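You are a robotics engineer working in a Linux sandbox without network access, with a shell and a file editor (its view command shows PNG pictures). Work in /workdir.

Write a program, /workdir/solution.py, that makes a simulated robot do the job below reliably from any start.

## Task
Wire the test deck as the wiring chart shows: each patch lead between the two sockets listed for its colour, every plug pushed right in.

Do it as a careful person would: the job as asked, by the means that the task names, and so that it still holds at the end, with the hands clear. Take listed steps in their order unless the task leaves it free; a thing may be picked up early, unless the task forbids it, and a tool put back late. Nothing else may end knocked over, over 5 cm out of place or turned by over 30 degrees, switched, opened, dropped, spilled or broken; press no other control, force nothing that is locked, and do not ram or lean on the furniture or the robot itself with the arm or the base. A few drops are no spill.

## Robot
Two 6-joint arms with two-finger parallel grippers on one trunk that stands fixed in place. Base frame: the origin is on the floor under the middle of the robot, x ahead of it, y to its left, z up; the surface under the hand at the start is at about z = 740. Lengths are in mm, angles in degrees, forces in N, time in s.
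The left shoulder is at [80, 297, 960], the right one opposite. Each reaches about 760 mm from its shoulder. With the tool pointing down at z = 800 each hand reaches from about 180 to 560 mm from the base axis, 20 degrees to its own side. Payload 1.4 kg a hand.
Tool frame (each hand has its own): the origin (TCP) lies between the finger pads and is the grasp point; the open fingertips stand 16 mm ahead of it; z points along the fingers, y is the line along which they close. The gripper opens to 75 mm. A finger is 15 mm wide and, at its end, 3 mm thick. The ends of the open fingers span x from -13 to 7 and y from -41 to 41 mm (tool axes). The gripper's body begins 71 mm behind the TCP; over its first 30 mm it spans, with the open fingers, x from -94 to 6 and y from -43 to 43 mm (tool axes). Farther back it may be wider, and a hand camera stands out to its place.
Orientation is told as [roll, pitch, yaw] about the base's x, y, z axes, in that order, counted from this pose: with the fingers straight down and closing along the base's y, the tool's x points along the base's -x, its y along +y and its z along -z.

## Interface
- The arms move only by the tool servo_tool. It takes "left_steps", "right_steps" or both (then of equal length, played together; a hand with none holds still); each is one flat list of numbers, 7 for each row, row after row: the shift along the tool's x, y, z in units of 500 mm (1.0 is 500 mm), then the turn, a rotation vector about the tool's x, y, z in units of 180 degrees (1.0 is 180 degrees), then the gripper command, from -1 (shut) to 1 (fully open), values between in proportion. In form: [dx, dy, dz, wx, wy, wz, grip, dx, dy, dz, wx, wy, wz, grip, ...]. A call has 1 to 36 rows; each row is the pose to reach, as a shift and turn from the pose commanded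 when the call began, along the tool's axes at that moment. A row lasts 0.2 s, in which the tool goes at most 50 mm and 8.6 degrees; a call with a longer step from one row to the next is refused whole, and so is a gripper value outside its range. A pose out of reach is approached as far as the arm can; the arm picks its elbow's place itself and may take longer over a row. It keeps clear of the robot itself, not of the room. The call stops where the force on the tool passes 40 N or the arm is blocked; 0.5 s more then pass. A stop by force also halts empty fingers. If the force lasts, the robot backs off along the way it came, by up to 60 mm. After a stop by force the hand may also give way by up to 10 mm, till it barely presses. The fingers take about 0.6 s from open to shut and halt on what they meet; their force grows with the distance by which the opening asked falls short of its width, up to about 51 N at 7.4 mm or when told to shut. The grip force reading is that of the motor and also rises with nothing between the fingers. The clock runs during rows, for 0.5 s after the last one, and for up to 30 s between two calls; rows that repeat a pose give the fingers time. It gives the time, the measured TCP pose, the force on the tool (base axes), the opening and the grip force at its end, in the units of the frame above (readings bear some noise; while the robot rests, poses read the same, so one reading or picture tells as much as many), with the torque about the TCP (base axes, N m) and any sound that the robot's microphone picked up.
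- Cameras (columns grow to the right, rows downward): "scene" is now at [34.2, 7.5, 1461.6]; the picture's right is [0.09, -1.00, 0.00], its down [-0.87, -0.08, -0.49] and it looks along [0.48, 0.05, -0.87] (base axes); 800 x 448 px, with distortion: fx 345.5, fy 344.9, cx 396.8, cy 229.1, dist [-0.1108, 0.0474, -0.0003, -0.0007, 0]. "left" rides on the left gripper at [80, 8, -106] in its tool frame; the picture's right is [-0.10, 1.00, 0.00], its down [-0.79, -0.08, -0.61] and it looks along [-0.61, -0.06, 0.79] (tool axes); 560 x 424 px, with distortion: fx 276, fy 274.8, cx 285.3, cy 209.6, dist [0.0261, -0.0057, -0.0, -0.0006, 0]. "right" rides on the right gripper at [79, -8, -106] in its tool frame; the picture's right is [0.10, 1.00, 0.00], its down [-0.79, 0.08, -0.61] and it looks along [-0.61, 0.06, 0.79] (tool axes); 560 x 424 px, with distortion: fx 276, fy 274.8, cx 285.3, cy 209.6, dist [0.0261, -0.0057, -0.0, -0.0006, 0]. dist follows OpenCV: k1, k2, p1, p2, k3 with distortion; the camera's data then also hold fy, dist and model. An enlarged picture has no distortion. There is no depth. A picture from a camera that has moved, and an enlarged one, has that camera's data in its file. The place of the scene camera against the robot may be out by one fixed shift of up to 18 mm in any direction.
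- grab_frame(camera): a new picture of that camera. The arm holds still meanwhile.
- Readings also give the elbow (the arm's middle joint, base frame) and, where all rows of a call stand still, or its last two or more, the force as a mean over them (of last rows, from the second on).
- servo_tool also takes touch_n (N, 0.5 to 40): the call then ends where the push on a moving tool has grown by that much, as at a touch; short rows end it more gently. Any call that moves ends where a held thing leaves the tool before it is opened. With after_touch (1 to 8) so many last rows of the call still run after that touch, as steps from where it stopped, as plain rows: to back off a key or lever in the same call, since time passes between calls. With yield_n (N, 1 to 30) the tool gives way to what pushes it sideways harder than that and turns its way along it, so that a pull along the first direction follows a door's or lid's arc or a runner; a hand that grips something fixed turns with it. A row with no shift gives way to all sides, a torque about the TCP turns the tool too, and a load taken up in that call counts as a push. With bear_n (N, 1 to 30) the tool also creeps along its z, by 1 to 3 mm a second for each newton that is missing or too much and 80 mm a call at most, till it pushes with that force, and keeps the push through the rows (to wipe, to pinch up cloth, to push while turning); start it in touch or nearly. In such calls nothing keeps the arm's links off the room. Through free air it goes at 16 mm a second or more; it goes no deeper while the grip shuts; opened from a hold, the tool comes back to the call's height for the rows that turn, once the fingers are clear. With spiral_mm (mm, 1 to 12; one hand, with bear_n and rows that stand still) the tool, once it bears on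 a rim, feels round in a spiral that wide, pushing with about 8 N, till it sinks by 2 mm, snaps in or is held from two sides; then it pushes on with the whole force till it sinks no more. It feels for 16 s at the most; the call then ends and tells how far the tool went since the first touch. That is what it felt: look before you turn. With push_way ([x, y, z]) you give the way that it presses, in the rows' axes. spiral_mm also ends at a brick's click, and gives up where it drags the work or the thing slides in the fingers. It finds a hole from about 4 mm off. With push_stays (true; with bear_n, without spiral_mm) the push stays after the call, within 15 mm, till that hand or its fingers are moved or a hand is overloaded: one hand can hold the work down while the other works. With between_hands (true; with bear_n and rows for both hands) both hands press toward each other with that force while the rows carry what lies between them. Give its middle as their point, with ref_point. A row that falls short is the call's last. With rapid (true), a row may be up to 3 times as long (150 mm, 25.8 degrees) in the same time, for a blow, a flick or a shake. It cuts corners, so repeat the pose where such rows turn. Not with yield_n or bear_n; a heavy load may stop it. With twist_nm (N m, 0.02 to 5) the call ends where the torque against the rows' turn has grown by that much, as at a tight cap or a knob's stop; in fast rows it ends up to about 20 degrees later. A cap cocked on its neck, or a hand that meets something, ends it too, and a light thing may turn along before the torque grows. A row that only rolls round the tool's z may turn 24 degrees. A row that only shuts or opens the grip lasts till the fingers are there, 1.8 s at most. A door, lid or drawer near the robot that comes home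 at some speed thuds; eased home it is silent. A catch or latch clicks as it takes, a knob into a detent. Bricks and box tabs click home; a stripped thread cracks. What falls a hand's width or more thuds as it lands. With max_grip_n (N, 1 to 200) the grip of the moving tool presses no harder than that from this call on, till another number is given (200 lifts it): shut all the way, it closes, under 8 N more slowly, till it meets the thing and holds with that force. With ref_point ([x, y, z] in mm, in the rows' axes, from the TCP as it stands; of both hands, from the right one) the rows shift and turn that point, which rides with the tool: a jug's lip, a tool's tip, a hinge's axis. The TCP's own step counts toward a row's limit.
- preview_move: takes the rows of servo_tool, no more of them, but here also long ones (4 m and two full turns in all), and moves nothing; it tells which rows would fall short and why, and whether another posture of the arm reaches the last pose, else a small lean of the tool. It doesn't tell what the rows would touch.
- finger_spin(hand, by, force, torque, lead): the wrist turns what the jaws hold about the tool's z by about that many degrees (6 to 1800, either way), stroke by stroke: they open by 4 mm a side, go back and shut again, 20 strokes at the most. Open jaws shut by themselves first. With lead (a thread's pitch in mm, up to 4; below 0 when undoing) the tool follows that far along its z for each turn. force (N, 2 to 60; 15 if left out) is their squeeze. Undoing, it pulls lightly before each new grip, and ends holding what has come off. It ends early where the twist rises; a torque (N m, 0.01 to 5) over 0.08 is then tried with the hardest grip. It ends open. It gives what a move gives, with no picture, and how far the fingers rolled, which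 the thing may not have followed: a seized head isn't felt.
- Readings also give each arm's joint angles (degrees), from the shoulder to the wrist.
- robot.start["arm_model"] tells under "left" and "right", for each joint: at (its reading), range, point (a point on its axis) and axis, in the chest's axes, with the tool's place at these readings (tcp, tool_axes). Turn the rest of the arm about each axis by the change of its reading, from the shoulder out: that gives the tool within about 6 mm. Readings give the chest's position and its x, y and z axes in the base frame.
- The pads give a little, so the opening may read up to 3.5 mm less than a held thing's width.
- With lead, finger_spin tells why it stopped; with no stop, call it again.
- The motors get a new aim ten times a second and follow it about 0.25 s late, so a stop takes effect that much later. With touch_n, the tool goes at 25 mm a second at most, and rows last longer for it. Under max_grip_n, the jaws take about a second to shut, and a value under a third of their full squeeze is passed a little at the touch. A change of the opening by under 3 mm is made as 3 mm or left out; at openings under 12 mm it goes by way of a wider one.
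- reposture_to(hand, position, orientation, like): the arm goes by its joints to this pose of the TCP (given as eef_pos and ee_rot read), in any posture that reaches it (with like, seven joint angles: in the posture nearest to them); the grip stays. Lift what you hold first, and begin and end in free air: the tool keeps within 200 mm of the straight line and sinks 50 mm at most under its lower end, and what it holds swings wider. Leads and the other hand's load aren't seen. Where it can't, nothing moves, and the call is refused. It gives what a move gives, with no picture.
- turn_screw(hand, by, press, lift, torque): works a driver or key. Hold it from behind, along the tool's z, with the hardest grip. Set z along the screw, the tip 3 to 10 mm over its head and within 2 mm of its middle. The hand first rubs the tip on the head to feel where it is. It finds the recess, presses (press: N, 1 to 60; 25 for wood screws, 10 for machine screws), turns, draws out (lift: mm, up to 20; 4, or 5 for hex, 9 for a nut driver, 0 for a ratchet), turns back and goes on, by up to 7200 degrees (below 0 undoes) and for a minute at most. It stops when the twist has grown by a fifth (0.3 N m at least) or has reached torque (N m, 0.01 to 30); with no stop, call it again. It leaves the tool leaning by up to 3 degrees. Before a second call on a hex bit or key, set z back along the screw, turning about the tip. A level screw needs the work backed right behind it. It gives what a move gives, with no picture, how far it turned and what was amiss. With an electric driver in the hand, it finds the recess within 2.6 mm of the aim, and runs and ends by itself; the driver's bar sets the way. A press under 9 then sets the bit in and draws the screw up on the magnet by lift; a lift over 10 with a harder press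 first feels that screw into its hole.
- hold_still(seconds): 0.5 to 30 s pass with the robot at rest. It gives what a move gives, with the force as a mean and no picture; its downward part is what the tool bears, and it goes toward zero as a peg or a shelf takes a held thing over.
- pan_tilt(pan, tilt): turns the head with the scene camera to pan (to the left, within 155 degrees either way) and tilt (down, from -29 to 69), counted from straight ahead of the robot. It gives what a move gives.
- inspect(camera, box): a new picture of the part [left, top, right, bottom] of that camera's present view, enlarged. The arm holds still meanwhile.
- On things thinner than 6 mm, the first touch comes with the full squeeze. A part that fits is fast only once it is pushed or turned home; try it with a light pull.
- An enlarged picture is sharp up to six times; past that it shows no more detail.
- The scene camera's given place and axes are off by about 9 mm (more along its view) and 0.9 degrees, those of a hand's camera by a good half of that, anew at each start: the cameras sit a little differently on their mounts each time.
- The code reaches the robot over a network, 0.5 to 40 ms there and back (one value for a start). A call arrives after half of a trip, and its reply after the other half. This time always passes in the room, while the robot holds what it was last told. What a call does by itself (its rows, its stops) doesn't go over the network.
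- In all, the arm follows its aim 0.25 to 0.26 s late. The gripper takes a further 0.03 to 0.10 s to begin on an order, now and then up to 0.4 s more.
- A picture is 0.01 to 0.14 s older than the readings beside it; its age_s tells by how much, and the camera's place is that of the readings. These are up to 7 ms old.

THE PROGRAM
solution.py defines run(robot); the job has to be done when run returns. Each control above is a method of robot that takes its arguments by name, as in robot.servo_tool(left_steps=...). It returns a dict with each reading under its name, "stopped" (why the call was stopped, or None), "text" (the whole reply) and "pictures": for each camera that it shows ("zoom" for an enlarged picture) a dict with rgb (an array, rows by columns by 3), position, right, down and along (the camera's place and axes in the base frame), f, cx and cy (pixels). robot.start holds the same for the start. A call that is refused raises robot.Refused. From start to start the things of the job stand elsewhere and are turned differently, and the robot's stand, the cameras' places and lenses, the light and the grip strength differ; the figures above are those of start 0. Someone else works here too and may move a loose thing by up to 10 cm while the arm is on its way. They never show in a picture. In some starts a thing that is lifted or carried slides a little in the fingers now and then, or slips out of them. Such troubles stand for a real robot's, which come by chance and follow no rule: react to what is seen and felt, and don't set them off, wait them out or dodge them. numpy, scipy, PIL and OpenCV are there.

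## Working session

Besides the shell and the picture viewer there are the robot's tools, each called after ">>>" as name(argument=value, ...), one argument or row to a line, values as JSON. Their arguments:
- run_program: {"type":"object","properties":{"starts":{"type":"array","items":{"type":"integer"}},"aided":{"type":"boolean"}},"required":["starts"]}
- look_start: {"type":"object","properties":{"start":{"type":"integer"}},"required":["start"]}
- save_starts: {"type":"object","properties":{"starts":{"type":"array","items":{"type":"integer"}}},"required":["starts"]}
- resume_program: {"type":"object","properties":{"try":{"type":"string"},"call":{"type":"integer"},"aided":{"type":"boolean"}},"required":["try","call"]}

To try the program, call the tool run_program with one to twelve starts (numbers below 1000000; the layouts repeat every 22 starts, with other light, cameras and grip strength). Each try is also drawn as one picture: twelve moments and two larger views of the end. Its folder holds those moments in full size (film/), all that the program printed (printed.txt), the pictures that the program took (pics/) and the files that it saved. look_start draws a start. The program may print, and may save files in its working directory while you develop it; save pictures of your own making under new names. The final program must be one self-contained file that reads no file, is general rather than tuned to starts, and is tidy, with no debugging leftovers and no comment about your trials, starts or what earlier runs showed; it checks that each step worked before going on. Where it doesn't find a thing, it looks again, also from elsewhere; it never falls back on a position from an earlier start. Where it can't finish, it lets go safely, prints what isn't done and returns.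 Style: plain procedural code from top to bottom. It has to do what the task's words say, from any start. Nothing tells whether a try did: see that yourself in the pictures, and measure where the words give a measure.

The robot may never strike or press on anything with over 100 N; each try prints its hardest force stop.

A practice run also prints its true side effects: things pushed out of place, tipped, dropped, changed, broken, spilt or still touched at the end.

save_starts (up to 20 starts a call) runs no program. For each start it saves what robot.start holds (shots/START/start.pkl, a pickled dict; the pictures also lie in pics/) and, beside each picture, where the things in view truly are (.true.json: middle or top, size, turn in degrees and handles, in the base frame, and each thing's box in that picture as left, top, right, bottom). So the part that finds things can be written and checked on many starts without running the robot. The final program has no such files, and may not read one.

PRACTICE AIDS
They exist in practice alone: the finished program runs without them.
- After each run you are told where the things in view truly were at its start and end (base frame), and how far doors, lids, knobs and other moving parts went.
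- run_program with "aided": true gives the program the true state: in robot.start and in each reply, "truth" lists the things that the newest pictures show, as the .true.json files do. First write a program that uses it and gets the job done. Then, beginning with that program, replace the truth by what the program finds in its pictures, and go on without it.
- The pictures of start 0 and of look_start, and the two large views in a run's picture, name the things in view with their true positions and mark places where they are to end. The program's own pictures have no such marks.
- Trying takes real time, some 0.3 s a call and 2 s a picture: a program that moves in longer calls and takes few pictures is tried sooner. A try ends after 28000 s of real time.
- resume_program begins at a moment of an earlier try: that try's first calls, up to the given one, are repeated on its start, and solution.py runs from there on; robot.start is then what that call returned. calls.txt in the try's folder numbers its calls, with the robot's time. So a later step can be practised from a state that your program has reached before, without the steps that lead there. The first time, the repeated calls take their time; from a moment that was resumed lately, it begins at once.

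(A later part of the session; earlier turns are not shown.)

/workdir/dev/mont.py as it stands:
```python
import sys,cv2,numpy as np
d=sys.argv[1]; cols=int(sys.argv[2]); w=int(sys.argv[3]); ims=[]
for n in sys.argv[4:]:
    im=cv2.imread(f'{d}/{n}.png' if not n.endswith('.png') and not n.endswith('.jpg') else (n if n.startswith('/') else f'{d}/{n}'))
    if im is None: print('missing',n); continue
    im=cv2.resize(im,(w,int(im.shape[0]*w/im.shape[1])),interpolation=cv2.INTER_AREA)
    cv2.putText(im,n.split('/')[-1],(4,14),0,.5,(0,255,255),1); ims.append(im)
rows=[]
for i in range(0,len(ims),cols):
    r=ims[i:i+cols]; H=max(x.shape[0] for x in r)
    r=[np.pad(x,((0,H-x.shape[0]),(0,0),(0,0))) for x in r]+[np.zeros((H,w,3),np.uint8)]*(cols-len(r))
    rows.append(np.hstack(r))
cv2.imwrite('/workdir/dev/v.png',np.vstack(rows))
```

```bash
cd /workdir && cat dev/p_base.py dev/p_arm.py dev/p_run.py dev/p_plugs.py
```

```text
"""Wires the test deck with the patch leads as the wiring chart shows.

The plugs lie flat and have to go in upright. So a plug is gripped across its body, the other hand takes its pin and
turns it in that grip till it points down, and it is pushed home. Before the first plug of a lead goes in, the second
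one is laid in front of the deck, where a hand can take it.
Lengths are in mm and angles in degrees. A pose is a position and a matrix whose columns are the tool's axes.
"""
from contextlib import suppress
from copy import copy
from functools import lru_cache
from itertools import product
from types import SimpleNamespace

import cv2
import numpy as np
from scipy.ndimage import map_coordinates
from scipy.optimize import least_squares, linear_sum_assignment
from scipy.spatial.transform import Rotation

SIDE = {"left": 1, "right": -1}
OTHER = {"left": "right", "right": "left"}
UP = np.array([0.0, 0.0, 1.0])
FINGERS_DOWN = np.diag([-1.0, 1.0, -1.0])
JOINT_LOW = np.array([-145, -85, 25, -85, 5, -115])
JOINT_HIGH = np.array([170, 115, 172, 85, 175, 115])

# The deck's frame has its origin on the top between the two rows of sockets, x to the rear and y to the left.
TABLE_Z, DECK_Z = 740.0, 772.0
TABLE_FRONT, TABLE_RIGHT = -210.0, -440.0
DECK_FRONT, DECK_REAR, DECK_HALF = -87.0, 124.0, 180.0
SOCKETS = np.array([[50.0 if n < 8 else -50.0, (3.5 - n % 8) * 44, 0] for n in range(16)])

# A plug's measures from the middle of its body.
BODY_RADIUS, BODY_END, PIN_RADIUS, PIN_END = 6.0, 13.0, 2.0, 29.0
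PIN_LENGTH = PIN_END - BODY_END

S = SimpleNamespace()


# ---------------------------------------------------------------- geometry

def turn(axis, degrees):
    c, s = np.cos(np.radians(degrees)), np.sin(np.radians(degrees))
    rows = {"x": [[1, 0, 0], [0, c, -s], [0, s, c]], "y": [[c, 0, s], [0, 1, 0], [-s, 0, c]], "z": [[c, -s, 0], [s, c, 0], [0, 0, 1]]}
    return np.array(rows[axis])


def spin(vector):
    return cv2.Rodrigues(np.radians(vector))[0]


def spin_between(start, end):
    """The rotation vector, in the start's axes, that leads from one set of axes to another."""
    return Rotation.from_matrix(start.T @ end).as_rotvec(degrees=True)


def facing(heading, lean=0.0, roll=0.0):
    """Tool axes with the fingers down, then tipped ahead by lean; the camera looks toward heading."""
    return turn("z", heading) @ turn("y", -lean) @ turn("x", roll) @ FINGERS_DOWN


def bearing(vector):
    return np.degrees(np.arctan2(vector[1], vector[0]))


def length(vector):
    return np.linalg.norm(vector, axis=-1)


def ramp(value, low, high):
    return np.clip((value - low) / (high - low), 0, 1)


def on_deck(points):
    return S.deck_origin + np.asarray(points) @ S.deck_axes.T


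def in_deck(points):
    return (points - S.deck_origin) @ S.deck_axes


# ---------------------------------------------------------------- pictures

def as_view(picture):
    axes = np.column_stack([picture["right"], picture["down"], picture["along"]])
    return {"rgb": picture["rgb"], "at": np.array(picture["position"], float), "axes": axes,
            "f": picture["f"], "centre": np.array([picture["cx"], picture["cy"]])}


def project(view, points):
    d = (points - view["at"]) @ view["axes"]
    return view["centre"] + view["f"] * d[..., :2] / np.maximum(d[..., 2:], 1.0)


def onto_level(view, pixels, z):
    xy = (pixels - view["centre"]) / view["f"]
    rays = np.concatenate([xy, np.ones_like(xy[..., :1])], -1) @ view["axes"].T
    return view["at"] + rays * (z - view["at"][2]) / rays[..., 2:]


def level_grid(x_range, y_range, z, step=1.0):
    """Points of a level plane, laid out as the robot sees them: x falls with the rows and y with the columns."""
    x, y = np.meshgrid(np.arange(x_range[1], x_range[0], -step), np.arange(y_range[1], y_range[0], -step), indexing="ij")
    return np.dstack([x, y, np.full_like(x, z)])


def sample(views, grid):
    """The colours that the views show at the grid's points, and which of the points they show."""
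    picture = np.zeros(grid.shape[:2] + (3,), np.float32)
    best = np.zeros(grid.shape[:2], np.float32)
    for view in views:
        u, v = np.moveaxis(project(view, grid).astype(np.float32), -1, 0)
        height, width = view["rgb"].shape[:2]
        inside = np.minimum(np.minimum(u, width - 1 - u), np.minimum(v, height - 1 - v))
        better = inside > best
        picture[better] = cv2.remap(view["rgb"], u, v, cv2.INTER_LINEAR)[better]
        best[better] = inside[better]
    return picture, best > 0


def grey(picture):
    return np.log(picture.astype(np.float32).mean(2) + 12)


def peaks(score, count, apart):
    score, found = score.astype(np.float32), []
    for _ in range(count):
        _, value, _, (col, row) = cv2.minMaxLoc(score)
        found.append((row, col, value))
        cv2.circle(score, (col, row), apart, -1e6, -1)
    return found


def summit(score):
    """The place of a score's peak, to a fraction of a pixel, and its height; 0 if it lies on the border."""
    row, col, value = peaks(score, 1, 1)[0]
    if not (0 < row < score.shape[0] - 1 and 0 < col < score.shape[1] - 1):
        return np.zeros(2), 0
    lines = score[row - 1:row + 2, col], score[row, col - 1:col + 2]
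    return np.array([row, col]) + [(a - c) / (2 * (a - 2 * b + c) - 1e-9) for a, b, c in lines], value


# ---------------------------------------------------------------- the arms

# An arm's errors: 6 joint offsets, 6 sags under the hand's weight, and its camera's shift and turn on the mount.
USUAL_ERRORS = np.array([0] * 6 + [0, 0.2, 0.2, 0.9, 0.35, 0] + [0] * 6)
ERROR_SPREAD = np.array([1.5] * 6 + [0.01, 0.3, 0.3, 0.3, 0.3, 0.1] + [6] * 3 + [0.6] * 3)
# Friction makes each joint trail its command by about this angle, in the way that it last turned.
TRAIL = np.array([0.28, 0.7, 0.55, 0.4, 0.42, 0.37])
# Shaking the joints to and fro in this pattern frees them from their friction and hardly moves the fingertips.
SHAKE = TRAIL * [1, 1, -1, 1, 1, 1]
# Points of the gripper's outside and, last, the middle of its camera; and how far the hand bulges around each.
HAND = np.array([[x, side * y, z] for side in (-1, 1) for x, y, z in [
    (7, 16, 16), (-6, 16, 16), (7, 20, 0), (-20, 20, 0), (7, 26, -20), (-36, 26, -20), (-60, 34, -50),
    (7, 45, -71), (-45, 45, -71), (-94, 45, -71), (-94, 45, -101), (-90, 45, -170)]] + [[84, 0, -128]])
BULGE = np.append(np.zeros(len(HAND) - 1), 20)
# The robot keeps its hands out of a box with this corner, and this far from the columns under its shoulders.
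BODY_CORNER, COLUMN_RADIUS = np.array([160, 439, 872]), 58


class Setback(Exception):
    """A step didn't work; the message tells what."""


def chain(hand, joints):
    """The tool's pose at these joint angles, and the lever of the hand's weight about each joint."""
    side = SIDE[hand]
    links = [([60, 300 * side, 960], "z", -side, 0), ([20, 0, 0], "y", 1, 0), ([0, 0, 264], "y", 1, 90),
             ([245, 0, 60], "y", 1, 90), ([0, 0, -74], "x", side, 90), ([0, 0, 0], "z", side, 0)]
    point, axes, points, hinges = np.zeros(3), np.eye(3), [], []
    for (link, axis, sense, zero), angle in zip(links, joints):
        point = point + axes @ link
        points.append(point)
        hinges.append(sense * axes[:, "xyz".index(axis)])
        axes = axes @ turn(axis, sense * (angle - zero))
    arms, hinges = point + axes @ [-4, 0, -56] - points, np.array(hinges)
    return point + axes @ [-44, 0, -166.3], axes @ FINGERS_DOWN, (arms[:, 0] * hinges[:, 1] - arms[:, 1] * hinges[:, 0]) / 200


def joints_for(hand, position, axes):
    """The joint angles for a pose, or None if it is out of reach."""
    side, forearm = SIDE[hand], np.hypot(245, 60)
    wrist = position + axes @ [-44, 0, -166.3] - [60, 300 * side, 960]
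    m = turn("z", -bearing(wrist)) @ axes @ FINGERS_DOWN
    pitch = np.arctan2(m[0, 2], m[2, 2])
    out, up = length(wrist[:2]) - 20 + 74 * np.sin(pitch), wrist[2] + 74 * np.cos(pitch)
    span = np.hypot(out, up)
    if not 20 < span < 264 + forearm:
        return None
    shoulder = np.pi / 2 - np.arctan2(up, out) - np.arccos((264 ** 2 + span ** 2 - forearm ** 2) / (2 * 264 * span))
    elbow = np.pi - np.arccos((264 ** 2 + forearm ** 2 - span ** 2) / (2 * 264 * forearm)) + np.arctan2(60, 245)
    return np.degrees([-side * np.radians(bearing(wrist)), shoulder, elbow, pitch + np.pi - shoulder - elbow,
                       np.pi / 2 - side * np.arcsin(np.clip(m[1, 2], -1, 1)), side * np.arctan2(m[1, 0], m[1, 1])])


def true_pose(hand, joints, errors, base):
    position, axes, _ = chain(hand, joints + errors[:6] + errors[6:12] * chain(hand, joints)[2])
    return turn("z", base[3]) @ (position - [400, 0, 0]) + [400, 0, 0] + base[:3], turn("z", base[3]) @ axes


def read_joints(hand, position, axes):
    """What the joints read when the tool truly has this pose, or None if it is out of reach."""
    back, errors = turn("z", -S.base[3]), S.errors[hand]
    joints = joints_for(hand, back @ (position - [400, 0, 0] - S.base[:3]) + [400, 0, 0], back @ axes)
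    return None if joints is None else joints - errors[:6] - errors[6:12] * chain(hand, joints)[2]


def room(hand, position, axes):
    """How far the nearest joint stays from its limit in this pose (a stretched elbow counts half), or the hand from the robot's body."""
    joints = read_joints(hand, position, axes)
    if joints is None:
        return -90
    position, axes, _ = chain(hand, joints)
    points = abs(position + HAND @ axes.T)
    box = length(np.maximum(points - BODY_CORNER, 0))
    body = np.minimum(box, length(points[:, :2] - [60, 300]) - COLUMN_RADIUS) - BULGE
    return min(((joints - JOINT_LOW) / [1, 1, 2, 1, 1, 1]).min(), (JOINT_HIGH - joints).min(), body.min())


def joints_at(hand, goal):
    joints = read_joints(hand, *goal)
    if joints is None:
        raise Setback(f"the {hand} hand can't reach {goal[0].round()}")
    return joints


def joints_now(hand):
    axes = Rotation.from_euler("xyz", S.now[hand + "_ee_rot"], degrees=True).as_matrix() @ FINGERS_DOWN
    return joints_for(hand, np.array(S.now[hand + "_eef_pos"]), axes)


def pose(hand):
    return true_pose(hand, joints_now(hand), S.errors[hand], S.base)


def outward(hand, point):
    return bearing(point - [60, 300 * SIDE[hand], 0])


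def play(rows, **options):
    """Sends rows of (shift, turn) for each hand, with the grip that it has been given."""
    steps = {hand + "_steps": [float(x) for shift, angle in own for x in (*shift / 500, *angle / 180, S.opening[hand] / 37.5 - 1)]
             for hand, own in rows.items()}
    try:
        S.now = S.robot.servo_tool(**steps, **options)
    except S.robot.Refused as refusal:
        raise Setback(f"a move was refused: {refusal}") from refusal
    trace(rows, options)  #DBG
    if S.now["stopped"] or "bear_n" in options:
        S.lag.update(dict.fromkeys(rows, np.zeros(6)))


def stay(hand, count, **options):
    play({hand: [(np.zeros(3), np.zeros(3))] * count}, **options)


def set_grip(hand, opening, **options):
    S.opening[hand] = opening
    stay(hand, 3, **options)


def track_for(hand, waypoints, pace):
    """Poses to command, at most pace mm apart, that lead the trailing joints through the waypoints; and the last joint angles."""
    def near(a, b, step):
        return length(a[0] - b[0]) < step and np.trace(a[1].T @ b[1]) > 1 + 2 * np.cos(np.radians(8.3))

    joints = joints_now(hand)
    track = [chain(hand, joints + S.lag[hand])[:2]]
    for goal in waypoints:
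        target = joints_at(hand, goal)
        S.lag[hand] = np.clip(S.lag[hand] + 8 * (target - joints), -TRAIL, TRAIL)
        for count in range(2, 400):
            leg = [chain(hand, between + S.lag[hand])[:2] for between in np.linspace(joints, target, count)]
            if all(near(a, b, pace) for a, b in zip(leg, leg[1:])):
                break
        track, joints = track + (leg[1:] if near(track[-1], leg[1], 49) else leg), target
    return track, joints


def move(paths, pace=45, again=True):
    """Leads each of the hands through its list of poses."""
    tracks = {hand: track_for(hand, waypoints, pace) for hand, waypoints in paths.items()}
    count = max(len(track) for track, _ in tracks.values()) + 1
    for first in range(0, count - 1, 36):
        rows = {}
        for hand, (track, _) in tracks.items():
            (origin, start), *rest = (track + track[-1:] * count)[first:min(first + 37, count)]
            rows[hand] = [(start.T @ (position - origin), spin_between(start, axes)) for position, axes in rest]
        play(rows)
        if S.now["stopped"]:
            raise Setback("a move was stopped")
    for hand, (_, target) in tracks.items():
        if length(pose(hand)[0] - paths[hand][-1][0]) > 25:
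            if not again:
                raise Setback(f"the {hand} hand was held up")
            move({hand: paths[hand][-1:]}, 20, again=False)
            continue
        S.lag[hand] = np.clip(S.lag[hand] + np.clip(target - joints_now(hand), -0.6, 0.6), -TRAIL, TRAIL)
        tracelog("      miss", pose(hand)[0] - paths[hand][-1][0])  #DBG


def shake(hand, poses, sizes):
    """Leads the hand through poses that lie close together, shaking its joints by these multiples of their trail."""
    origin, start, _ = chain(hand, joints_now(hand) + S.lag[hand])
    targets = [joints_at(hand, goal) for goal in poses]
    track = [chain(hand, target + (-1) ** n * size * SHAKE) for n, (target, size) in enumerate(zip(targets, sizes))]
    play({hand: [(start.T @ (position - origin), spin_between(start, axes)) for position, axes, _ in track]})
    if S.now["stopped"]:
        raise Setback("a move was stopped")
    S.lag[hand] = targets[-1] - joints_now(hand)


def settle(hand, position, axes, within):
    """Shakes the soft arm into the pose, which it has nearly reached."""
    for _ in range(3):
        shake(hand, [(position, axes)] * 10, [0, *np.linspace(2.5, 0.8, 8), 0])
        S.lag[hand], miss = np.zeros(6), length(pose(hand)[0] - position)
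        tracelog("      settle", pose(hand)[0] - position)  #DBG
        if miss < within:
            return
    if miss > 5:
        raise Setback(f"something is in the {hand} hand's way")


def placed(view, position, axes, mount):
    """The view, which is given in the tool's frame, for a tool at this pose and a camera this far off its mount."""
    return {**view, "at": position + axes @ (view["at"] + mount[:3]), "axes": axes @ spin(mount[3:]) @ view["axes"]}


def tool_view(hand, box):
    """A new picture of the hand's camera, with the camera's nominal pose in the tool's frame."""
    reply = S.robot.inspect(camera=hand, box=box)
    S.truth = reply.get("truth")  #DBG
    view = as_view(reply["pictures"]["zoom"])
    position, axes, _ = chain(hand, joints_now(hand))
    S.mount[hand] = {"at": axes.T @ (view["at"] - position), "axes": axes.T @ view["axes"]}
    return {**view, **S.mount[hand]}


def look(hand, box=(0, 0, 560, 424)):
    return placed(tool_view(hand, list(box)), *pose(hand), S.errors[hand][12:])


def run(robot):
    S.robot, S.now, S.white, S.mount = robot, robot.start, {}, {}
    S.seated, S.unsure, S.failed = set(), set(), []
    S.robot, S.t0 = Counted(robot), time.time()  #DBG
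    S.errors, S.base = dict.fromkeys(SIDE, USUAL_ERRORS), np.zeros(4)
    S.opening, S.lag = dict.fromkeys(SIDE, 75), dict.fromkeys(SIDE, np.zeros(6))
    for tilt in (58, 52, 64):
        with suppress(Setback):
            move({hand: [rest_pose(hand)] for hand in SIDE})
            if survey(tilt) and calibrate():
                break
    else:
        print("Nothing is wired: the deck or its chart couldn't be made out.")
        return
    log("calls", S.robot.n, time.time() - S.t0, "deck", S.deck_origin, bearing(S.deck_axes[:, 0]))  #DBG
    for _ in range(3):
        colours = [colour for colour in lead_order() if not S.seated >= set(S.wiring[colour])]
        while colours:
            colour = colours[0]
            with suppress(Setback):
                colour = next_lead(colours)
            colours.remove(colour)
            wire(colour)
            with suppress(Setback):
                S.seated -= empty_sockets()
            overview("o_%04d_%s" % (S.robot.n, colour))  #DBG
    log("END", "calls", S.robot.n, time.time() - S.t0, "missing", sorted(n + 1 for n in set(range(16)) - S.seated))  #DBG
    for colour, sockets in S.wiring.items():
        for socket in set(sockets) - S.seated:
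            print(f"Not done: the {colour} lead isn't in socket {socket + 1}.")


# ---------------------------------------------------------------- lying plugs

@lru_cache(40)
def plug_zones(heading, step):
    """Averaging weights for the parts of a lying plug in a level_grid picture; heading is the way of its pin."""
    reach = int(45 / step)
    x, y = -np.mgrid[-reach:reach + 1, -reach:reach + 1] * step
    c, s = np.cos(np.radians(heading)), np.sin(np.radians(heading))
    along, aside = c * x + s * y, abs(c * y - s * x)
    limits = {"body": (-12.5, 12.5, 0, 5.5), "flanks": (-12, 12, 8.5, 11), "front": (16, 26, 3.5, 6), "rear": (-26, -16, 5, 8),
              "pin": (16, 27, 0, 1), "beyond": (33, 42, 0, 2), "cone": (-21, -15, 0, 2), "cord": (-42, -26, 0, 4),
              "fingers": (-20, 10, 9, 20), "core": (-16, 16, 0, 1)}
    zones = {}
    for name, (start, end, inner, outer) in limits.items():
        mask = ramp(along, start - step, start) * ramp(along, end + step, end) * ramp(aside, inner - step, inner) * ramp(aside, outer + step, outer)
        zones[name] = (mask / mask.sum()).astype(np.float32)
    return {**zones, "shape": zones["body"] - zones["flanks"] - 0.4 * zones["front"] - 0.4 * zones["rear"], "line": zones["core"] - zones["flanks"]}


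def behind_chart(points):
    """How far the points lie within the chart's outline, were it a solid wedge; below 0 they are clear of it."""
    left, right = S.chart_corners
    along = (left - right) / length(left - right)
    offset = points - right
    deep = offset @ np.cross(along, UP) - 0.25 * offset[..., 2]
    return np.minimum(deep, np.minimum(offset @ along, length(left - right) - offset @ along))


def beside_deck(points):
    x, y, _ = np.moveaxis(in_deck(points), -1, 0)
    return (x < DECK_FRONT) | (x > DECK_REAR) | (abs(y) > DECK_HALF)


def map_table(views, camera, colour, bounds, step=1.0):
    """Maps of the table within the bounds: where it is free, has the lead's colour, glints, or has anything lying on it."""
    grid = level_grid(*bounds, TABLE_Z + BODY_RADIUS, step)
    x, y, _ = np.moveaxis(in_deck(grid), -1, 0)
    picture, seen = sample(views, grid)
    picture /= S.white[camera]
    free = seen & beside_deck(grid) & (behind_chart(grid) < 0) & (x > TABLE_FRONT) & (y > TABLE_RIGHT)
    for eye in np.unique([view["at"] for view in views], axis=0):
        free &= beside_deck(grid + (eye - grid) * (DECK_Z - grid[0, 0, 2]) / (eye[2] - grid[0, 0, 2]))
    coarse = np.clip(cv2.resize(picture.mean(2), None, fx=step / 4, fy=step / 4, interpolation=cv2.INTER_AREA) * 120, 1, 255)
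    surround = cv2.resize(cv2.medianBlur(coarse.astype(np.uint8), 15), picture.shape[1::-1]) / 120
    share = (colour_share(picture, colour, surround) * seen).astype(np.float32)
    disc = cv2.getStructuringElement(cv2.MORPH_ELLIPSE, (int(3.5 / step) * 2 + 1,) * 2)
    cords = cv2.dilate(cv2.morphologyEx(share, cv2.MORPH_TOPHAT, disc), disc)
    glint = cv2.dilate(ramp(cv2.morphologyEx(picture.min(2), cv2.MORPH_TOPHAT, disc) / surround, 0.1, 0.4), np.ones((3, 3)))
    tint = np.log(cv2.blur(picture, (3, 3)) + 0.05)
    tint -= 0.7 * tint.mean(2, keepdims=True)
    things = ramp(length(tint - np.median(tint[free | ~free.any()], 0)), 0.25, 0.4).astype(np.float32)
    return SimpleNamespace(grid=grid, step=step, free=free, share=share, cords=cords, glint=glint, things=things)


def find_plugs(table, least=0.56):
    """Lying plugs, the likeliest first: the middle of the body, the way of the pin, and how crowded it is."""
    step = table.step
    reach, play = int(45 / step), int(4 / step)
    maps = [np.pad(m.astype(np.float32), reach + play) for m in (table.share, table.cords, table.glint, table.things)]
    rough = np.array([cv2.filter2D(table.share, -1, plug_zones(heading, step)["shape"]) for heading in range(0, 180, 12)])
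    found = []

    def match(row, col, heading):
        window = maps[0][row:row + 2 * (reach + play) + 1, col:col + 2 * (reach + play) + 1]
        down, right, value = peaks(cv2.matchTemplate(window, plug_zones(heading, step)["shape"], cv2.TM_CCORR), 1, 1)[0]
        return value, row + down, col + right, heading

    for row, col, value in peaks(rough.max(0) * table.free, 8, int(14 / step)):
        if value < 0.3:
            break
        value, row, col, axis = max(match(row, col, 12 * rough[:, row, col].argmax() + change) for change in range(-8, 9, 2))
        own, cord, shine, near = (m[row:row + 2 * reach + 1, col:col + 2 * reach + 1] for m in maps)
        for heading in (axis, axis + 180):
            z = plug_zones(heading, step)
            ends = (z["cord"] * cord + z["cone"] * own + z["pin"] * shine - z["beyond"] * np.maximum(own, cord)).sum()
            found.append(SimpleNamespace(score=value * (1 + ends) / 4, at=table.grid[0, 0] - step * np.array([row - play, col - play, 0]),
                                         way=heading, crowd=(z["fingers"] * near).sum()))
    plugs = []
    for plug in sorted(found, key=lambda plug: -plug.score):
        if all(length(plug.at - other.at) > 16 for other in plugs):
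            plugs.append(plug)
    log("   plugs", S.colour, " | ".join("%.2f %d,%d w%d c%.2f" % (p.score, p.at[0], p.at[1], p.way, p.crowd) for p in plugs[:3]))  #DBG
    return [plug for plug in plugs if plug.score > least]


def find_cords(table, least=0.5):
    """Straight pieces of cord, told as plugs are."""
    zones = [plug_zones(heading, table.step) for heading in range(0, 180, 12)]
    lines = np.array([cv2.filter2D(table.share * table.cords, -1, zone["line"]) for zone in zones])
    crowd = cv2.blur(table.things * (1 - table.cords), (int(36 / table.step),) * 2)
    return [SimpleNamespace(at=table.grid[row, col], way=12 * lines[:, row, col].argmax(), crowd=crowd[row, col])
            for row, col, value in peaks(lines.max(0) * table.free, 10, int(20 / table.step)) if value > least]
```

```bash
cd /workdir && cat dev/p_held.py dev/p_dbg.py; grep -n "" runs/038_start87/log.txt | sed -n '/white/,$p' | head -90
```

```text
# ---------------------------------------------------------------- the plug in the hand

# A held plug is told by five measures: how far it lies from the PIVOT across itself, along the tool's y and along
# itself, and by its slant (toward the camera) and skew to the fingers.
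PIVOT = np.array([-3, 0, 10.5])
FINGER_EDGES = [([6.5, -14], [6.5, 12]), ([4.5, 16], [-3, 16]), ([-6.5, 14], [-22, -2])]


def fit_edges(view, outline, start, searches):
    """The measures for which an outline best follows the view's edges, and how well it does.

    outline(measures, nudge) gives points for many measures at once; each search gives every measure's step and span.
    """
    smooth = cv2.GaussianBlur(np.sqrt(view["rgb"].astype(np.float32) + 4), (0, 0), 1.5)
    down, right = np.gradient(smooth, axis=(0, 1))
    across = np.array([abs(np.cos(angle) * right + np.sin(angle) * down).max(2) for angle in np.arange(8) * np.pi / 8], np.float32)
    edges = np.array([cv2.GaussianBlur(edge, (0, 0), 1.5) for edge in np.sqrt(np.clip(across - 0.7 * np.roll(across, 4, 0), 0, 0.4))])

    def strengths(trials):
        pixels = project(view, outline(trials, 0))
        right, down = np.moveaxis(project(view, outline(trials, 0.05)) - pixels, -1, 0)
        directions = np.round(np.arctan2(right, -down) * 8 / np.pi).astype(int) % 8
        return map_coordinates(edges, [directions, pixels[..., 1], pixels[..., 0]], order=1).mean(1)

    for steps, spans in searches:
        trials = start + np.array(list(product(*[np.arange(-span, span + 1e-6, step) for step, span in zip(steps, spans)])))
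        strength = np.concatenate([strengths(trials[first:first + 1000]) for first in range(0, len(trials), 1000)])
        start = trials[strength.argmax()]
    S.dots = getattr(S, "dots", [])[-1:] + [project(view, outline(start[None], 0))[0]]  #DBG
    return start, strength.max()


def plug_axes(plugs):
    """The middles of held plugs' front faces and the ways of their pins, in the tool's frame."""
    across, aside, along, slant, skew = np.transpose(plugs)
    sin, cos, skew = np.sin(np.radians(slant)), np.cos(np.radians(slant)), np.radians(skew)
    fronts = np.stack([across * cos + (BODY_END + along) * sin, aside, (BODY_END + along) * cos - across * sin], -1)
    return PIVOT + fronts, np.stack([sin * np.cos(skew), np.sin(skew), cos * np.cos(skew)], -1)


def fit_plug(view, plug, searches):
    def outline(plugs, nudge):
        fronts, ways = plug_axes(plugs)
        sight = (fronts - view["at"]) / length(fronts - view["at"])[:, None]
        aside = np.cross(ways, sight)
        aside /= length(aside)[:, None]
        points = ([[along + nudge, side * BODY_RADIUS, 0, 0] for along in np.linspace(-9, -1, 6) for side in (-1, 1)]
                  + [[along + nudge, side * PIN_RADIUS, 0, 0] for along in np.linspace(3, 13, 8) for side in (-1, 1)]
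                  + [[0, BODY_RADIUS * np.sin(a), BODY_RADIUS * np.cos(a), 0] for a in np.linspace(-1.1, 1.1, 12) + nudge]
                  + [[PIN_LENGTH - 1.8, 1.8 * np.sin(a), 0, 1.8 * np.cos(a)] for a in np.linspace(-1, 1, 7) + nudge])
        return fronts[:, None] + np.array(points) @ np.stack([ways, aside, np.cross(ways, aside), np.cross(sight, aside)], 1)

    return fit_edges(view, outline, plug, searches)


def fit_side(view):
    """From a side view: the held plug, how well it fits, and by how much the camera truly lies off its reckoned place."""
    def outline(moves, nudge):
        x, z = np.vstack([np.linspace(a, b, 9) + nudge * np.subtract(b, a) / 10 for a, b in FINGER_EDGES]).T
        points = np.column_stack([x, np.full_like(x, 7.5 * np.sign(view["at"][1])), z]) - PIVOT
        turned = Rotation.from_euler("y", moves[:, 2:], degrees=True).as_matrix() @ points.T
        return PIVOT + turned.transpose(0, 2, 1) + moves[:, None, :2] @ [[1, 0, 0], [0, 0, 1]]

    (x, z, angle), fit = fit_edges(view, outline, np.zeros(3), [((0.6, 0.6, 2.5), (13.2, 13.2, 5)), ((0.2, 0.2, 0.5), (0.8, 0.8, 2.5))])
    back = turn("y", -angle)
    view = {**view, "at": PIVOT + back @ (view["at"] - PIVOT - [x, 0, z]), "axes": back @ view["axes"]}
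    plug, quality = fit_plug(view, np.array([1.4, 0, 8, 55, 0]), [((0.7, 1, 0.7, 4, 1), (8.4, 0, 14.7, 72, 0)), ((0.2, 1, 0.2, 1, 1), (1, 0, 1, 5, 0))])
    S.fit = x, z, angle, fit  #DBG
    return plug, min(fit, quality), -np.array([x, 0, z])


def see_from_side(holder):
    """Looks at the held plug with the other hand's camera; gives what fit_side gives."""
    helper, (position, axes) = OTHER[holder], pose(holder)
    other, own = pose(helper)
    x, y, z = (own.T @ (position + axes @ (PIVOT + [11, 0, 7]) - other) - S.mount[helper]["at"]) @ S.mount[helper]["axes"]
    view = look(helper, [int(n) for n in np.tile([285, 210], 2) + 276 / z * np.array([x - 53, y - 40, x + 53, y + 40])])
    view = {**view, "at": axes.T @ (view["at"] - position), "axes": axes.T @ view["axes"]}
    plug, quality, shift = fit_side(view)
    fit_log("side", view, 2, plug[[0, 2, 3]], quality, np.array(S.fit[:3]), S.fit[3])  #DBG
    if quality < 0.3:
        raise Setback("the plug in the hand couldn't be made out")
    return plug, shift


def fingers_view(hand):
    """A close picture of what the hand holds, with its camera's pose in the tool's frame."""
    return placed(tool_view(hand, [200, 92, 380, 227]), np.zeros(3), np.eye(3), S.errors[hand][12:])


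def see_from_behind(hand, plug):
    """The held plug, refined by the hand's own camera. This sees no depth, so a small change is taken as square to its sight."""
    view = fingers_view(hand)
    seen, quality = fit_plug(view, plug, [((1, 0.3, 0.4, 1, 2), (0, 1.8, 6, 0, 6)), ((1, 0.1, 0.1, 1, 1), (0, 0.4, 0.5, 0, 2))])
    fit_log("own", view, 1, seen - plug, quality)  #DBG
    sight = np.radians(27 + plug[3])
    seen[[0, 2]] += np.clip(seen[2] - plug[2], -3, 3) * np.cos(sight) * np.array([np.sin(sight), -np.cos(sight)])
    return seen if quality > 0.3 else plug


import pickle, time, sys
np.set_printoptions(precision=1, suppress=True, linewidth=250)
LOG = []
def log(*a):
    line = " ".join("%.2f" % x if isinstance(x, (float, np.floating)) else str(x) for x in a).replace("np.float64", "").replace("np.int64", "").replace("array", "")
    with open("log.txt", "a") as f: f.write(line + "\n")
def tracelog(*a):
    with open("trace.txt", "a") as f: f.write(" ".join(str(x) for x in a) + "\n")
def trace(rows, options):
    r = S.now
    with open("rows.pkl", "ab") as f: pickle.dump((S.robot.n, rows, options, {k: v for k, v in r.items() if k not in ("pictures", "truth")}), f)
    with open("trace.txt", "a") as f:
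        for h in rows:
            p, R = pose(h)
            f.write("#%d t%.1f r%.0f %s n%d %s p%s e%s F%s op%.1f gf%.0f %s %s %s\n" % (S.robot.n, r["time_s"], time.time() - S.t0, h[0], len(rows[h]), sys._getframe(3).f_code.co_name, p, Rotation.from_matrix(R @ FINGERS_DOWN).as_euler("xyz", degrees=True),
                    np.array(r[h + "_contact_force"]), r[h + "_opening"], r[h + "_gripper_force"], {k: v for k, v in options.items() if k != "push_way"} or "", (r["stopped"] or "")[:110], (r.get("heard") or "") + "".join(" SHORT " + l[-90:] for l in r["text"].split("\n") if "out of reach" in l)))
class Counted:
    def __init__(s, robot, n=0): s.robot, s.n, s.start, s.Refused = robot, n, robot.start, robot.Refused
    def __getattr__(s, name):
        def call(**kw):
            s.n += 1
            return getattr(s.robot, name)(**kw)
        return call
def dump(name, thing):
    pickle.dump(thing, open("%s.pkl" % name, "wb"))
def save_state(name):
    dump(name, {**{k: v for k, v in vars(S).items() if k not in ("robot", "now", "failed")}, "failed": [], "n": S.robot.n})
def load_state(robot, path):
    d = pickle.load(open(path, "rb")); vars(S).update(d); S.robot = Counted(robot, d["n"]); S.now = robot.start; S.t0 = time.time()
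def true_plugs(colour):
    """truth in my world frame: (body middle, pin direction)"""
    out = []
    for t in getattr(S, "truth", None) or []:
        if t["name"] == colour + " banana plug":
            a, b = np.radians(t.get("yaw", 0) - 90), np.radians(t.get("tilt", 0))
            d = np.array([np.cos(a) * np.sin(b), np.sin(a) * np.sin(b), -np.cos(b)])
            Rb = turn("z", S.base[3])
            out.append((Rb @ (np.array(t["centre"]) - 4 * d - [400, 0, 0]) + [400, 0, 0] + S.base[:3], Rb @ d))
    return out
def held_truth(hand, colour):
    p, R = pose(hand)
    return [(R.T @ (c - p), np.degrees(np.arccos((R.T @ d)[2]))) for c, d in true_plugs(colour) if length(c - p) < 40]
def held_log(hand, views, angle, held, sides=()):
    log("   held prior", angle, "->", held.angle, "centre", held.tip - 29 * held.way, "x", S.fit[0], "score", S.fit[1], "truth", held_truth(hand, S.colour))
    name = "held_%03d_%s" % (S.robot.n, S.colour)
    dump(name, dict(views=[placed(v, np.zeros(3), np.eye(3), S.errors[hand][12:]) for v in views], prior=angle, truth=held_truth(hand, S.colour), sides=sides, hand=hand))
    for n, v in enumerate(sides): cv2.imwrite(name.replace("held", "side%d" % n) + ".jpg", v["rgb"][:, :, ::-1])
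    im = views[1]["rgb"][:, :, ::-1].copy()
    for p in S.fit[2]: cv2.circle(im, tuple(int(round(v)) for v in p), 1, (0, 255, 0), -1)
    cv2.imwrite(name + ".jpg", im)
def held_snap(hand, tag):
    v = tool_view(hand, [200, 92, 380, 227])
    name = "%s_%03d_%s" % (tag, S.robot.n, S.colour)
    dump(name, placed(v, np.zeros(3), np.eye(3), S.errors[hand][12:]))
    cv2.imwrite(name + ".jpg", v["rgb"][:, :, ::-1])
def overview(name):
    v = scene_views(on_deck([[x, y, 0] for x in (-240, 150) for y in (-380, 380)]), 1, 1)[0]
    cv2.imwrite(name + ".jpg", v["rgb"][:, :, ::-1])
def fit_log(tag, view, count, *a):
    log("   " + tag, "#%d" % S.robot.n, *a)
    name = "%s_%04d_%s" % (tag, S.robot.n, S.colour)
    if SAVE: dump(name, {**view, "rgb": cv2.imencode(".jpg", view["rgb"], [1, 97])[1]})
    im = view["rgb"][:, :, ::-1].copy()
    for p in np.vstack(S.dots[-count:]): cv2.circle(im, tuple(int(round(v)) for v in p), 2, (0, 255, 0), -1)
    cv2.imwrite(name + ".jpg", im)
SAVE = False
def true_z(hand, tag):
    v = tool_view(hand, [200, 92, 380, 227])
    cv2.imwrite("%s_%04d_%s.jpg" % (tag, S.robot.n, S.colour), v["rgb"][:, :, ::-1])
    p = pose(hand)[0]
    t = sorted((length(np.array(t["centre"]) - p), t["centre"][2], t.get("tilt")) for t in S.truth or [] if t["name"] == S.colour + " banana plug")
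    log("   " + tag, "#%d" % S.robot.n, *(t[0][1:] if t and t[0][0] < 60 else (-1, -1)))
171:   place white {'blu': 0, 'gre': 0, 'yel': 0, 'ora': 0}
172:   plugs white 0.92 342,-246 w236 c0.31 | 0.64 286,-88 w88 c0.00 | 0.31 264,-53 w278 c0.41
173:white t=762 #476 left 0 0 False True find_plugs cost 13.81 [-165.3 -105.5] 88
174:   plugs white 0.64 286,-93 w272 c0.00 | 0.37 353,-127 w-4 c0.01 | 0.29 335,-128 w182 c0.00
175:   plugs white 0.74 286,-93 w272 c0.00 | 0.20 300,-125 w170 c0.15 | 0.20 268,-54 w280 c0.35
176:   down [-2.9  1.9 -4.4]
177:   grip 10.40 60.20
178:   plugs white 0.70 321,-120 w196 c0.00 | 0.28 264,87 w86 c0.34 | 0.23 267,-62 w182 c0.13
179:white t=803 #497 left 12 0 False True find_plugs cost 22.92 [-130.4 -137.6] 196
180:   plugs white 0.68 324,-122 w196 c0.00 | 0.31 332,-85 w320 c0.00 | 0.24 265,-58 w280 c0.26
181:   plugs white 0.69 326,-120 w196 c0.05 | 0.13 351,-100 w278 c0.29 | 0.11 324,-75 w122 c0.09
182:   down [-0.7 -2.7 -3.8]
183:   grip 10.40 59.80
184:   side #513 [ -0.8  10.6 102. ] 0.45 [-0.8 -1.6  0. ] 0.55
185:   pin 2.50 [ 0.2 -1.7  0. ]
186:   regrip [ 5.2  0.  -0.3] 10.80
187:SETBACK white #528 a move was stopped
188:   plugs white 0.29 264,87 w86 c0.34 | 0.14 268,-62 w188 c0.15
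189:   plugs white 0.32 633,-179 w278 c0.16 | 0.31 640,216 w82 c0.40 | 0.30 729,243 w20 c0.41
190:   plugs white 0.32 617,-80 w86 c1.00 | 0.29 631,66 w96 c0.61 | 0.22 516,514 w40 c0.98
191:   plugs white 0.36 755,279 w18 c0.00 | 0.33 645,228 w40 c0.50 | 0.33 626,-135 w76 c0.29
192:   plugs white 0.32 633,-179 w278 c0.16 | 0.31 640,216 w82 c0.40 | 0.30 729,243 w20 c0.41
193:   plugs white 0.32 617,-80 w86 c1.00 | 0.29 631,66 w96 c0.61 | 0.22 516,514 w40 c0.98
194:   plugs white 0.36 755,279 w18 c0.00 | 0.33 645,228 w40 c0.50 | 0.33 626,-135 w76 c0.29
195:white t=904 #562 left 0 0 False False find_cords cost 40.86 [-172.9  -25.3] 96
196:   down [-1.9  1.4 -3. ]
197:   grip 0.00 44.60
198:SETBACK white #570 its plug isn't between the fingers
199:   plugs white 0.28 264,87 w86 c0.34 | 0.14 268,-62 w188 c0.15
200:   plugs white 0.33 633,-179 w278 c0.16 | 0.31 640,216 w82 c0.40 | 0.30 729,243 w20 c0.41
201:   plugs white 0.33 625,-83 w86 c1.00 | 0.32 263,86 w86 c0.35 | 0.26 635,212 w82 c0.21
202:   plugs white 0.45 747,275 w22 c0.21 | 0.31 626,-135 w76 c0.34 | 0.23 632,-184 w198 c0.28
203:   plugs white 0.33 633,-179 w278 c0.16 | 0.31 640,216 w82 c0.40 | 0.30 729,243 w20 c0.41
204:   plugs white 0.33 625,-83 w86 c1.00 | 0.32 263,86 w86 c0.35 | 0.26 635,212 w82 c0.21
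205:   plugs white 0.45 747,275 w22 c0.21 | 0.31 626,-135 w76 c0.34 | 0.23 632,-184 w198 c0.28
206:white t=956 #604 left 0 0 False False find_cords cost 41.28 [-173.8   25.7] 96
207:   down [ 0.2 -0.5 -2.8]
208:   grip 0.00 46.10
209:SETBACK white #612 its plug isn't between the fingers
210:   plugs white 0.28 264,87 w86 c0.34 | 0.14 268,-62 w188 c0.15
211:   plugs white 0.32 633,-179 w278 c0.16 | 0.31 640,216 w82 c0.40 | 0.30 729,243 w20 c0.42
212:   plugs white 0.35 623,-80 w86 c1.00 | 0.26 636,211 w80 c0.23 | 0.23 693,589 w194 c0.17
213:   plugs white 0.40 754,278 w16 c0.01 | 0.36 645,226 w44 c0.47 | 0.34 692,596 w218 c0.58
214:   plugs white 0.32 633,-179 w278 c0.16 | 0.31 640,216 w82 c0.40 | 0.30 729,243 w20 c0.42
215:   plugs white 0.35 623,-80 w86 c1.00 | 0.26 636,211 w80 c0.23 | 0.23 693,589 w194 c0.17
216:   plugs white 0.40 754,278 w16 c0.01 | 0.36 645,226 w44 c0.47 | 0.34 692,596 w218 c0.58
217:white t=1008 #646 left 0 0 False False find_cords cost 41.39 [-173.8   46.7] 84
218:   down [-3.   1.5 -3.6]
219:   grip 0.00 46.10
220:SETBACK white #654 its plug isn't between the fingers
221:   plugs white 0.28 264,87 w86 c0.34 | 0.14 268,-62 w188 c0.14
222:   plugs white 0.32 633,-179 w278 c0.16 | 0.31 640,216 w82 c0.40 | 0.30 729,243 w20 c0.42
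223:   plugs white 0.39 629,67 w270 c0.67 | 0.36 617,-78 w84 c1.00 | 0.24 694,590 w192 c0.16
224:   plugs white 0.37 751,276 w18 c0.01 | 0.33 627,-134 w76 c0.31 | 0.28 648,230 w212 c0.50
225:   plugs white 0.32 633,-179 w278 c0.16 | 0.31 640,216 w82 c0.40 | 0.30 729,243 w20 c0.42
226:   plugs white 0.39 629,67 w270 c0.67 | 0.36 617,-78 w84 c1.00 | 0.24 694,590 w192 c0.16
227:   plugs white 0.37 751,276 w18 c0.01 | 0.33 627,-134 w76 c0.31 | 0.28 648,230 w212 c0.50
228:white t=1061 #688 left 0 0 False False find_cords cost 43.58 [-174.9    3.7] 96
229:   down [-0.9  1.2 -2.7]
230:   grip 0.00 46.00
231:SETBACK white #696 its plug isn't between the fingers
232:   plugs white 0.29 264,87 w86 c0.34 | 0.14 268,-62 w188 c0.15
233:   plugs white 0.32 633,-179 w278 c0.16 | 0.30 640,216 w82 c0.40 | 0.30 729,243 w20 c0.42
234:   plugs white 0.35 621,-78 w86 c1.00 | 0.24 519,513 w42 c0.97 | 0.24 632,125 w278 c0.19
235:   plugs white 0.36 641,222 w52 c0.47 | 0.32 697,600 w38 c0.62 | 0.25 627,-136 w78 c0.43
236:   plugs white 0.32 633,-179 w278 c0.16 | 0.30 640,216 w82 c0.40 | 0.30 729,243 w20 c0.42
237:   plugs white 0.35 621,-78 w86 c1.00 | 0.24 519,513 w42 c0.97 | 0.24 632,125 w278 c0.19
238:   plugs white 0.36 641,222 w52 c0.47 | 0.32 697,600 w38 c0.62 | 0.25 627,-136 w78 c0.43
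239:white t=1113 #730 left 0 0 False False find_cords cost 45.63 [-172.7   66.7] 84
240:   down [-1.7  1.  -2.9]
241:   grip 0.00 46.40
242:SETBACK white #738 its plug isn't between the fingers
243:   plugs white 0.29 264,87 w86 c0.34 | 0.14 268,-62 w188 c0.14
244:   plugs white 0.32 633,-179 w278 c0.16 | 0.31 640,216 w82 c0.40 | 0.29 729,243 w20 c0.42
245:   plugs white 0.35 628,-81 w86 c1.00 | 0.31 263,86 w86 c0.35 | 0.29 634,123 w134 c0.47
246:   plugs white 0.31 627,-134 w76 c0.34 | 0.30 645,230 w210 c0.50 | 0.28 263,85 w86 c0.37
247:   plugs white 0.32 633,-179 w278 c0.16 | 0.31 640,216 w82 c0.40 | 0.29 729,243 w20 c0.42
248:   plugs white 0.35 628,-81 w86 c1.00 | 0.31 263,86 w86 c0.35 | 0.29 634,123 w134 c0.47
249:   plugs white 0.31 627,-134 w76 c0.34 | 0.30 645,230 w210 c0.50 | 0.28 263,85 w86 c0.37
250:white t=1166 #772 left 0 0 False False find_cords cost 50.89 [-192.   -30.3] 96
251:   down [-2.3  1.  -4.1]
252:   grip 0.00 45.80
253:SETBACK white #780 its plug isn't between the fingers
254:   likeness 66* 70* 99 72* 99 99 70* 99 68* 99 73* 99 99 99 99 99
255:   place blue {'gre': 0, 'yel': 530, 'ora': 0}
256:   place green {'blu': 0, 'yel': 530, 'ora': 0}
257:   place yellow {'blu': 0, 'gre': 0, 'ora': 0}
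258:   plugs yellow 0.92 325,-176 w118 c0.00 | 0.53 466,-226 w66 c0.00 | 0.22 364,-308 w206 c0.00
259:yellow t=1195 #797 right 0 0 False True find_plugs cost 0.04 [-126.5 -193.6] 118
260:   plugs yellow 0.91 323,-176 w118 c0.00 | 0.12 337,-216 w68 c0.02
```

```bash
cd /workdir && awk '/^#(49[0-9]|5[0-3][0-9]) /' runs/038_start87/trace.txt | cut -c1-260; ls runs/038_start87 | grep -E "_(05[0-3][0-9]|5[0-3][0-9])_" ; cat dev/pc.py; sed -n 1,5p runs/038_start87/calls.txt; grep -n "^52[0-9]\|^53[0-2]" runs/038_start87/calls.txt | cut -c1-300
```

```text
#490 t796.4 r1825 l n22 put_down p[ 317.2 -156.5  771.7] e[  5.4  -8.8 -90.3] F[-1.8  5.3 -0.9] op10.4 gf60   
#491 t797.5 r1828 l n3 set_grip p[ 318.  -158.   770.7] e[  5.4  -9.  -90.4] F[-1.4  3.5  0.6] op23.4 gf0   
#492 t799.8 r1829 l n9 rise p[ 318.5 -158.9  950.7] e[ 16.  -25.6 -94.1] F[ 1.7 -3.1  0.2] op23.4 gf0   
#493 t803.9 r1833 l n18 front_views p[328.2 390.8 981.4] e[ 0.  -0.4  0.4] F[ 0.4 -0.6 -0.5] op23.4 gf0   
#493 t803.9 r1833 r n18 front_views p[ 327.9 -390.7  978.3] e[-0.2  0.5 -0.1] F[1.4 1.  0. ] op23.8 gf0   
#498 t808.7 r1840 l n19 pick p[ 306.2 -122.7  827.3] e[  0.  -12.1  16.1] F[0.  0.5 0.8] op39.6 gf0   
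#498 t808.7 r1840 r n19 pick p[ 329.  -388.6  979.2] e[0.4 0.3 0.1] F[-0.2  1.1 -1.7] op23.8 gf0   
#500 t810.1 r1841 l n4 pick p[ 317.5 -122.5  787.1] e[  0.5 -11.8  16.1] F[-0.7  0.5 -0.1] op39.6 gf0   
#502 t811.2 r1843 l n2 pick p[ 322.7 -120.5  767.3] e[  0.4 -11.8  15.8] F[ 0.5 -0.7  1.5] op23.4 gf0   
#503 t813.8 r1847 l n10 settle p[ 322.7 -121.1  767.3] e[  0.3 -12.   15.8] F[-1.3  3.   0.7] op23.4 gf0   
#504 t815.9 r1851 l n8 pick p[ 326.2 -123.6  761. ] e[ -0.5 -12.2  16.2] F[-0.9  0.7  1.7] op23.4 gf0   
#505 t817.2 r1852 l n3 set_grip p[ 326.3 -121.9  760.9] e[ -0.3 -12.1  16.1] F[ 0.5 -1.5  0.8] op10.4 gf60 {'max_grip_n': 200}  
#506 t818.3 r1855 l n3 pick p[ 325.7 -121.9  793.5] e[ -0.1 -11.8  16. ] F[-0.4  0.6 -1.8] op10.4 gf60   
#507 t820.0 r1858 l n6 rise p[ 324.3 -120.5  899.9] e[-9.3 -2.9 16.4] F[ 1.3 -2.6 -0.2] op10.4 gf60   
#508 t827.7 r1878 l n36 lay_out p[ 271.   381.4 1089.1] e[ 11.3 -27.8  -2.7] F[ 0.6 -1.6  0.4] op10.4 gf60   
#509 t829.8 r1882 l n8 lay_out p[ 270.8  381.3 1089. ] e[ 11.3 -27.8  -2.7] F[ 1.7 -0.6  1.5] op10.4 gf60   
#510 t834.3 r1892 l n20 lay_out p[252.3 106.2 929.1] e[-0.5  0.6 -0. ] F[-0.5  1.2 -1.6] op10.4 gf60   
#511 t837.3 r1899 l n12 turn_upright p[340.6 128.1 931.4] e[-62.    5.6  20.8] F[ 1.7  0.  -0.1] op10.4 gf60   
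#512 t841.6 r1905 r n19 show_plug p[316.9  96.9 997.4] e[-26.1  -9.9 131.9] F[0.6 0.9 0.3] op23.8 gf0   
#514 t846.2 r1910 r n18 turn_by_pin p[282.1  88.5 972.2] e[ 30.3 -27.9  -6.2] F[1.2 2.2 1.1] op23.8 gf0   
#515 t847.7 r1912 r n5 turn_by_pin p[305.  111.5 933.4] e[ 30.2 -27.6  -6.5] F[-1.4 -1.5  0.1] op23.8 gf0   
#516 t850.2 r1914 r n10 settle p[306.8 113.4 935.2] e[ 30.7 -28.   -6.7] F[-1.2 -2.7 -1.5] op23.8 gf0   
#517 t851.5 r1916 r n3 set_grip p[306.4 111.6 933.8] e[ 30.2 -27.9  -6.9] F[-0.9 -1.4 -0.1] op2.5 gf60 {'max_grip_n': 200}  
#519 t852.8 r1920 l n3 set_grip p[340.4 128.5 931.1] e[-62.1   5.7  20.9] F[0.8 0.3 0. ] op20.5 gf0   
#520 t853.7 r1921 l n2 turn_by_pin p[336.1 126.1 933.2] e[-62.3   5.4  20.7] F[1.9 1.  0.1] op20.5 gf0   
#521 t856.2 r1925 l n10 settle p[335.7 126.6 931.1] e[-62.2   5.4  20.7] F[ 1.3  0.5 -0.7] op20.5 gf0   
#522 t857.5 r1927 l n3 set_grip p[335.8 126.7 931.1] e[-62.2   5.5  20.7] F[-0.6  0.1 -1. ] op10.8 gf59 {'max_grip_n': 200}  
#523 t858.6 r1929 l n3 set_grip p[335.8 126.7 931.2] e[-62.2   5.5  20.8] F[ 0.6  0.3 -0.5] op11.5 gf10 {'max_grip_n': 6}  
#524 t863.3 r1943 r n19 turn_by_pin p[355.7  82.  904.5] e[ 25.3 -64.7  75.9] F[ 0.2  0.1 -0.4] op2.9 gf60  stopped in row 19 (left hand): the held thing left the tool; the commanded pose is now the measured one 
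#525 t864.4 r1945 l n3 set_grip p[334.  127.1 929.6] e[-61.6   6.3  21. ] F[0.  0.3 0.1] op0.4 gf24 {'max_grip_n': 200}  
#526 t865.7 r1947 r n3 set_grip p[355.   81.5 903.6] e[ 25.5 -64.4  75.7] F[-0.9 -0.6 -0.1] op23.8 gf0   
#527 t867.0 r1950 r n4 turn_by_pin p[365.2  38.5 922.6] e[ 25.3 -64.6  76.1] F[ 2.4  1.6 -0.2] op23.8 gf0   
#528 t870.9 r1956 r n17 turn_upright p[ 329.2 -391.3  978.5] e[0.1 0.3 0. ] F[ 0.1  0.3 -1.6] op23.8 gf0   
#529 t872.0 r1958 r n3 set_grip p[ 329.3 -391.3  978.6] e[ 0.1  0.3 -0.1] F[ 0.1  0.3 -0.6] op23.8 gf0   
#530 t872.9 r1960 r n2 let_go p[ 330.1 -390.4  980.2] e[ 0.1 -0.1 -0.1] F[ 0.1  0.5 -0.6] op23.8 gf0   
#531 t874.2 r1962 l n3 set_grip p[333.9 127.2 929.4] e[-61.6   6.4  21. ] F[ 0.4  0.4 -0.3] op24.1 gf0   thud, thud, thud, thud
#532 t877.0 r1967 l n11 rise p[332.7 126.8 969.7] e[-0.1  0.1 20.9] F[-2.3  1.8 -0.5] op24.1 gf0   
#533 t878.9 r1971 l n7 let_go p[330.2 392.1 981.1] e[ 0.6 -0.3  0.4] F[1.7 0.5 0.1] op24.1 gf0   
#534 t879.8 r1973 l n2 front_views p[329.6 388.9 980.1] e[-0.1  0.  -0.2] F[-0.4  0.3 -0.3] op24.1 gf0   
#534 t879.8 r1973 r n2 front_views p[ 331.  -390.4  979.8] e[-0.1 -0.3  0.2] F[ 2.2 -0.8  1.3] op23.8 gf0   
#539 t882.6 r1983 l n10 table_maps p[ 160.2  614.6 1016.3] e[  0.2 -16.1  59.9] F[-0.5 -2.2 -0.6] op24.1 gf0   
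#539 t882.6 r1983 r n10 table_maps p[ 159.9 -615.1 1006.2] e[  0.3 -14.5 -60.3] F[ 0.1  0.9 -1.7] op23.8 gf0   
f_0537_white.jpg
pin_518_white.jpg
pin_518_white.pkl
side_0513_white.jpg
import os,sys; os.chdir('/workdir')
import glob,subprocess
def zooms(d): return sorted(glob.glob(d+'/pics/*_zoom.png'),key=lambda f:int(os.path.basename(f).split('_')[0]))
def by_call(d):
    calls=[int(l.split()[0]) for l in open(d+'/calls.txt') if l.split()[-1]=='inspect']
    return dict(zip(calls,zooms(d)))
cols,w=sys.argv[1:3]; fs=[]
for a in sys.argv[3:]:
    if ':' in a: r,a=a.split(':'); d='runs/%s_start%s'%tuple(r.split('/')); b=by_call(d)
    if a.isdigit():
        k=max(c for c in b if c<=int(a)); fs.append('/workdir/'+b[k]); print(a,k,os.path.basename(b[k]),end='; ')
    else: fs+=['/workdir/'+f for f in sorted(glob.glob(d+'/'+a+'*.jpg'))]
subprocess.run(['python3','dev/mont.py','.',cols,w]+fs)
1 3.8 s servo_tool
2 4.8 s pan_tilt
3 4.8 s grab_frame
4 4.8 s inspect
5 4.8 s inspect
520:520 853.7 s servo_tool
521:521 856.2 s servo_tool
522:522 857.5 s servo_tool
523:523 858.6 s servo_tool
524:524 863.3 s servo_tool
525:525 864.4 s servo_tool
526:526 865.7 s servo_tool
527:527 867.0 s servo_tool
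528:528 870.9 s servo_tool
529:529 872.0 s servo_tool
530:530 872.9 s servo_tool
531:531 874.2 s servo_tool
532:532 877.0 s servo_tool
```

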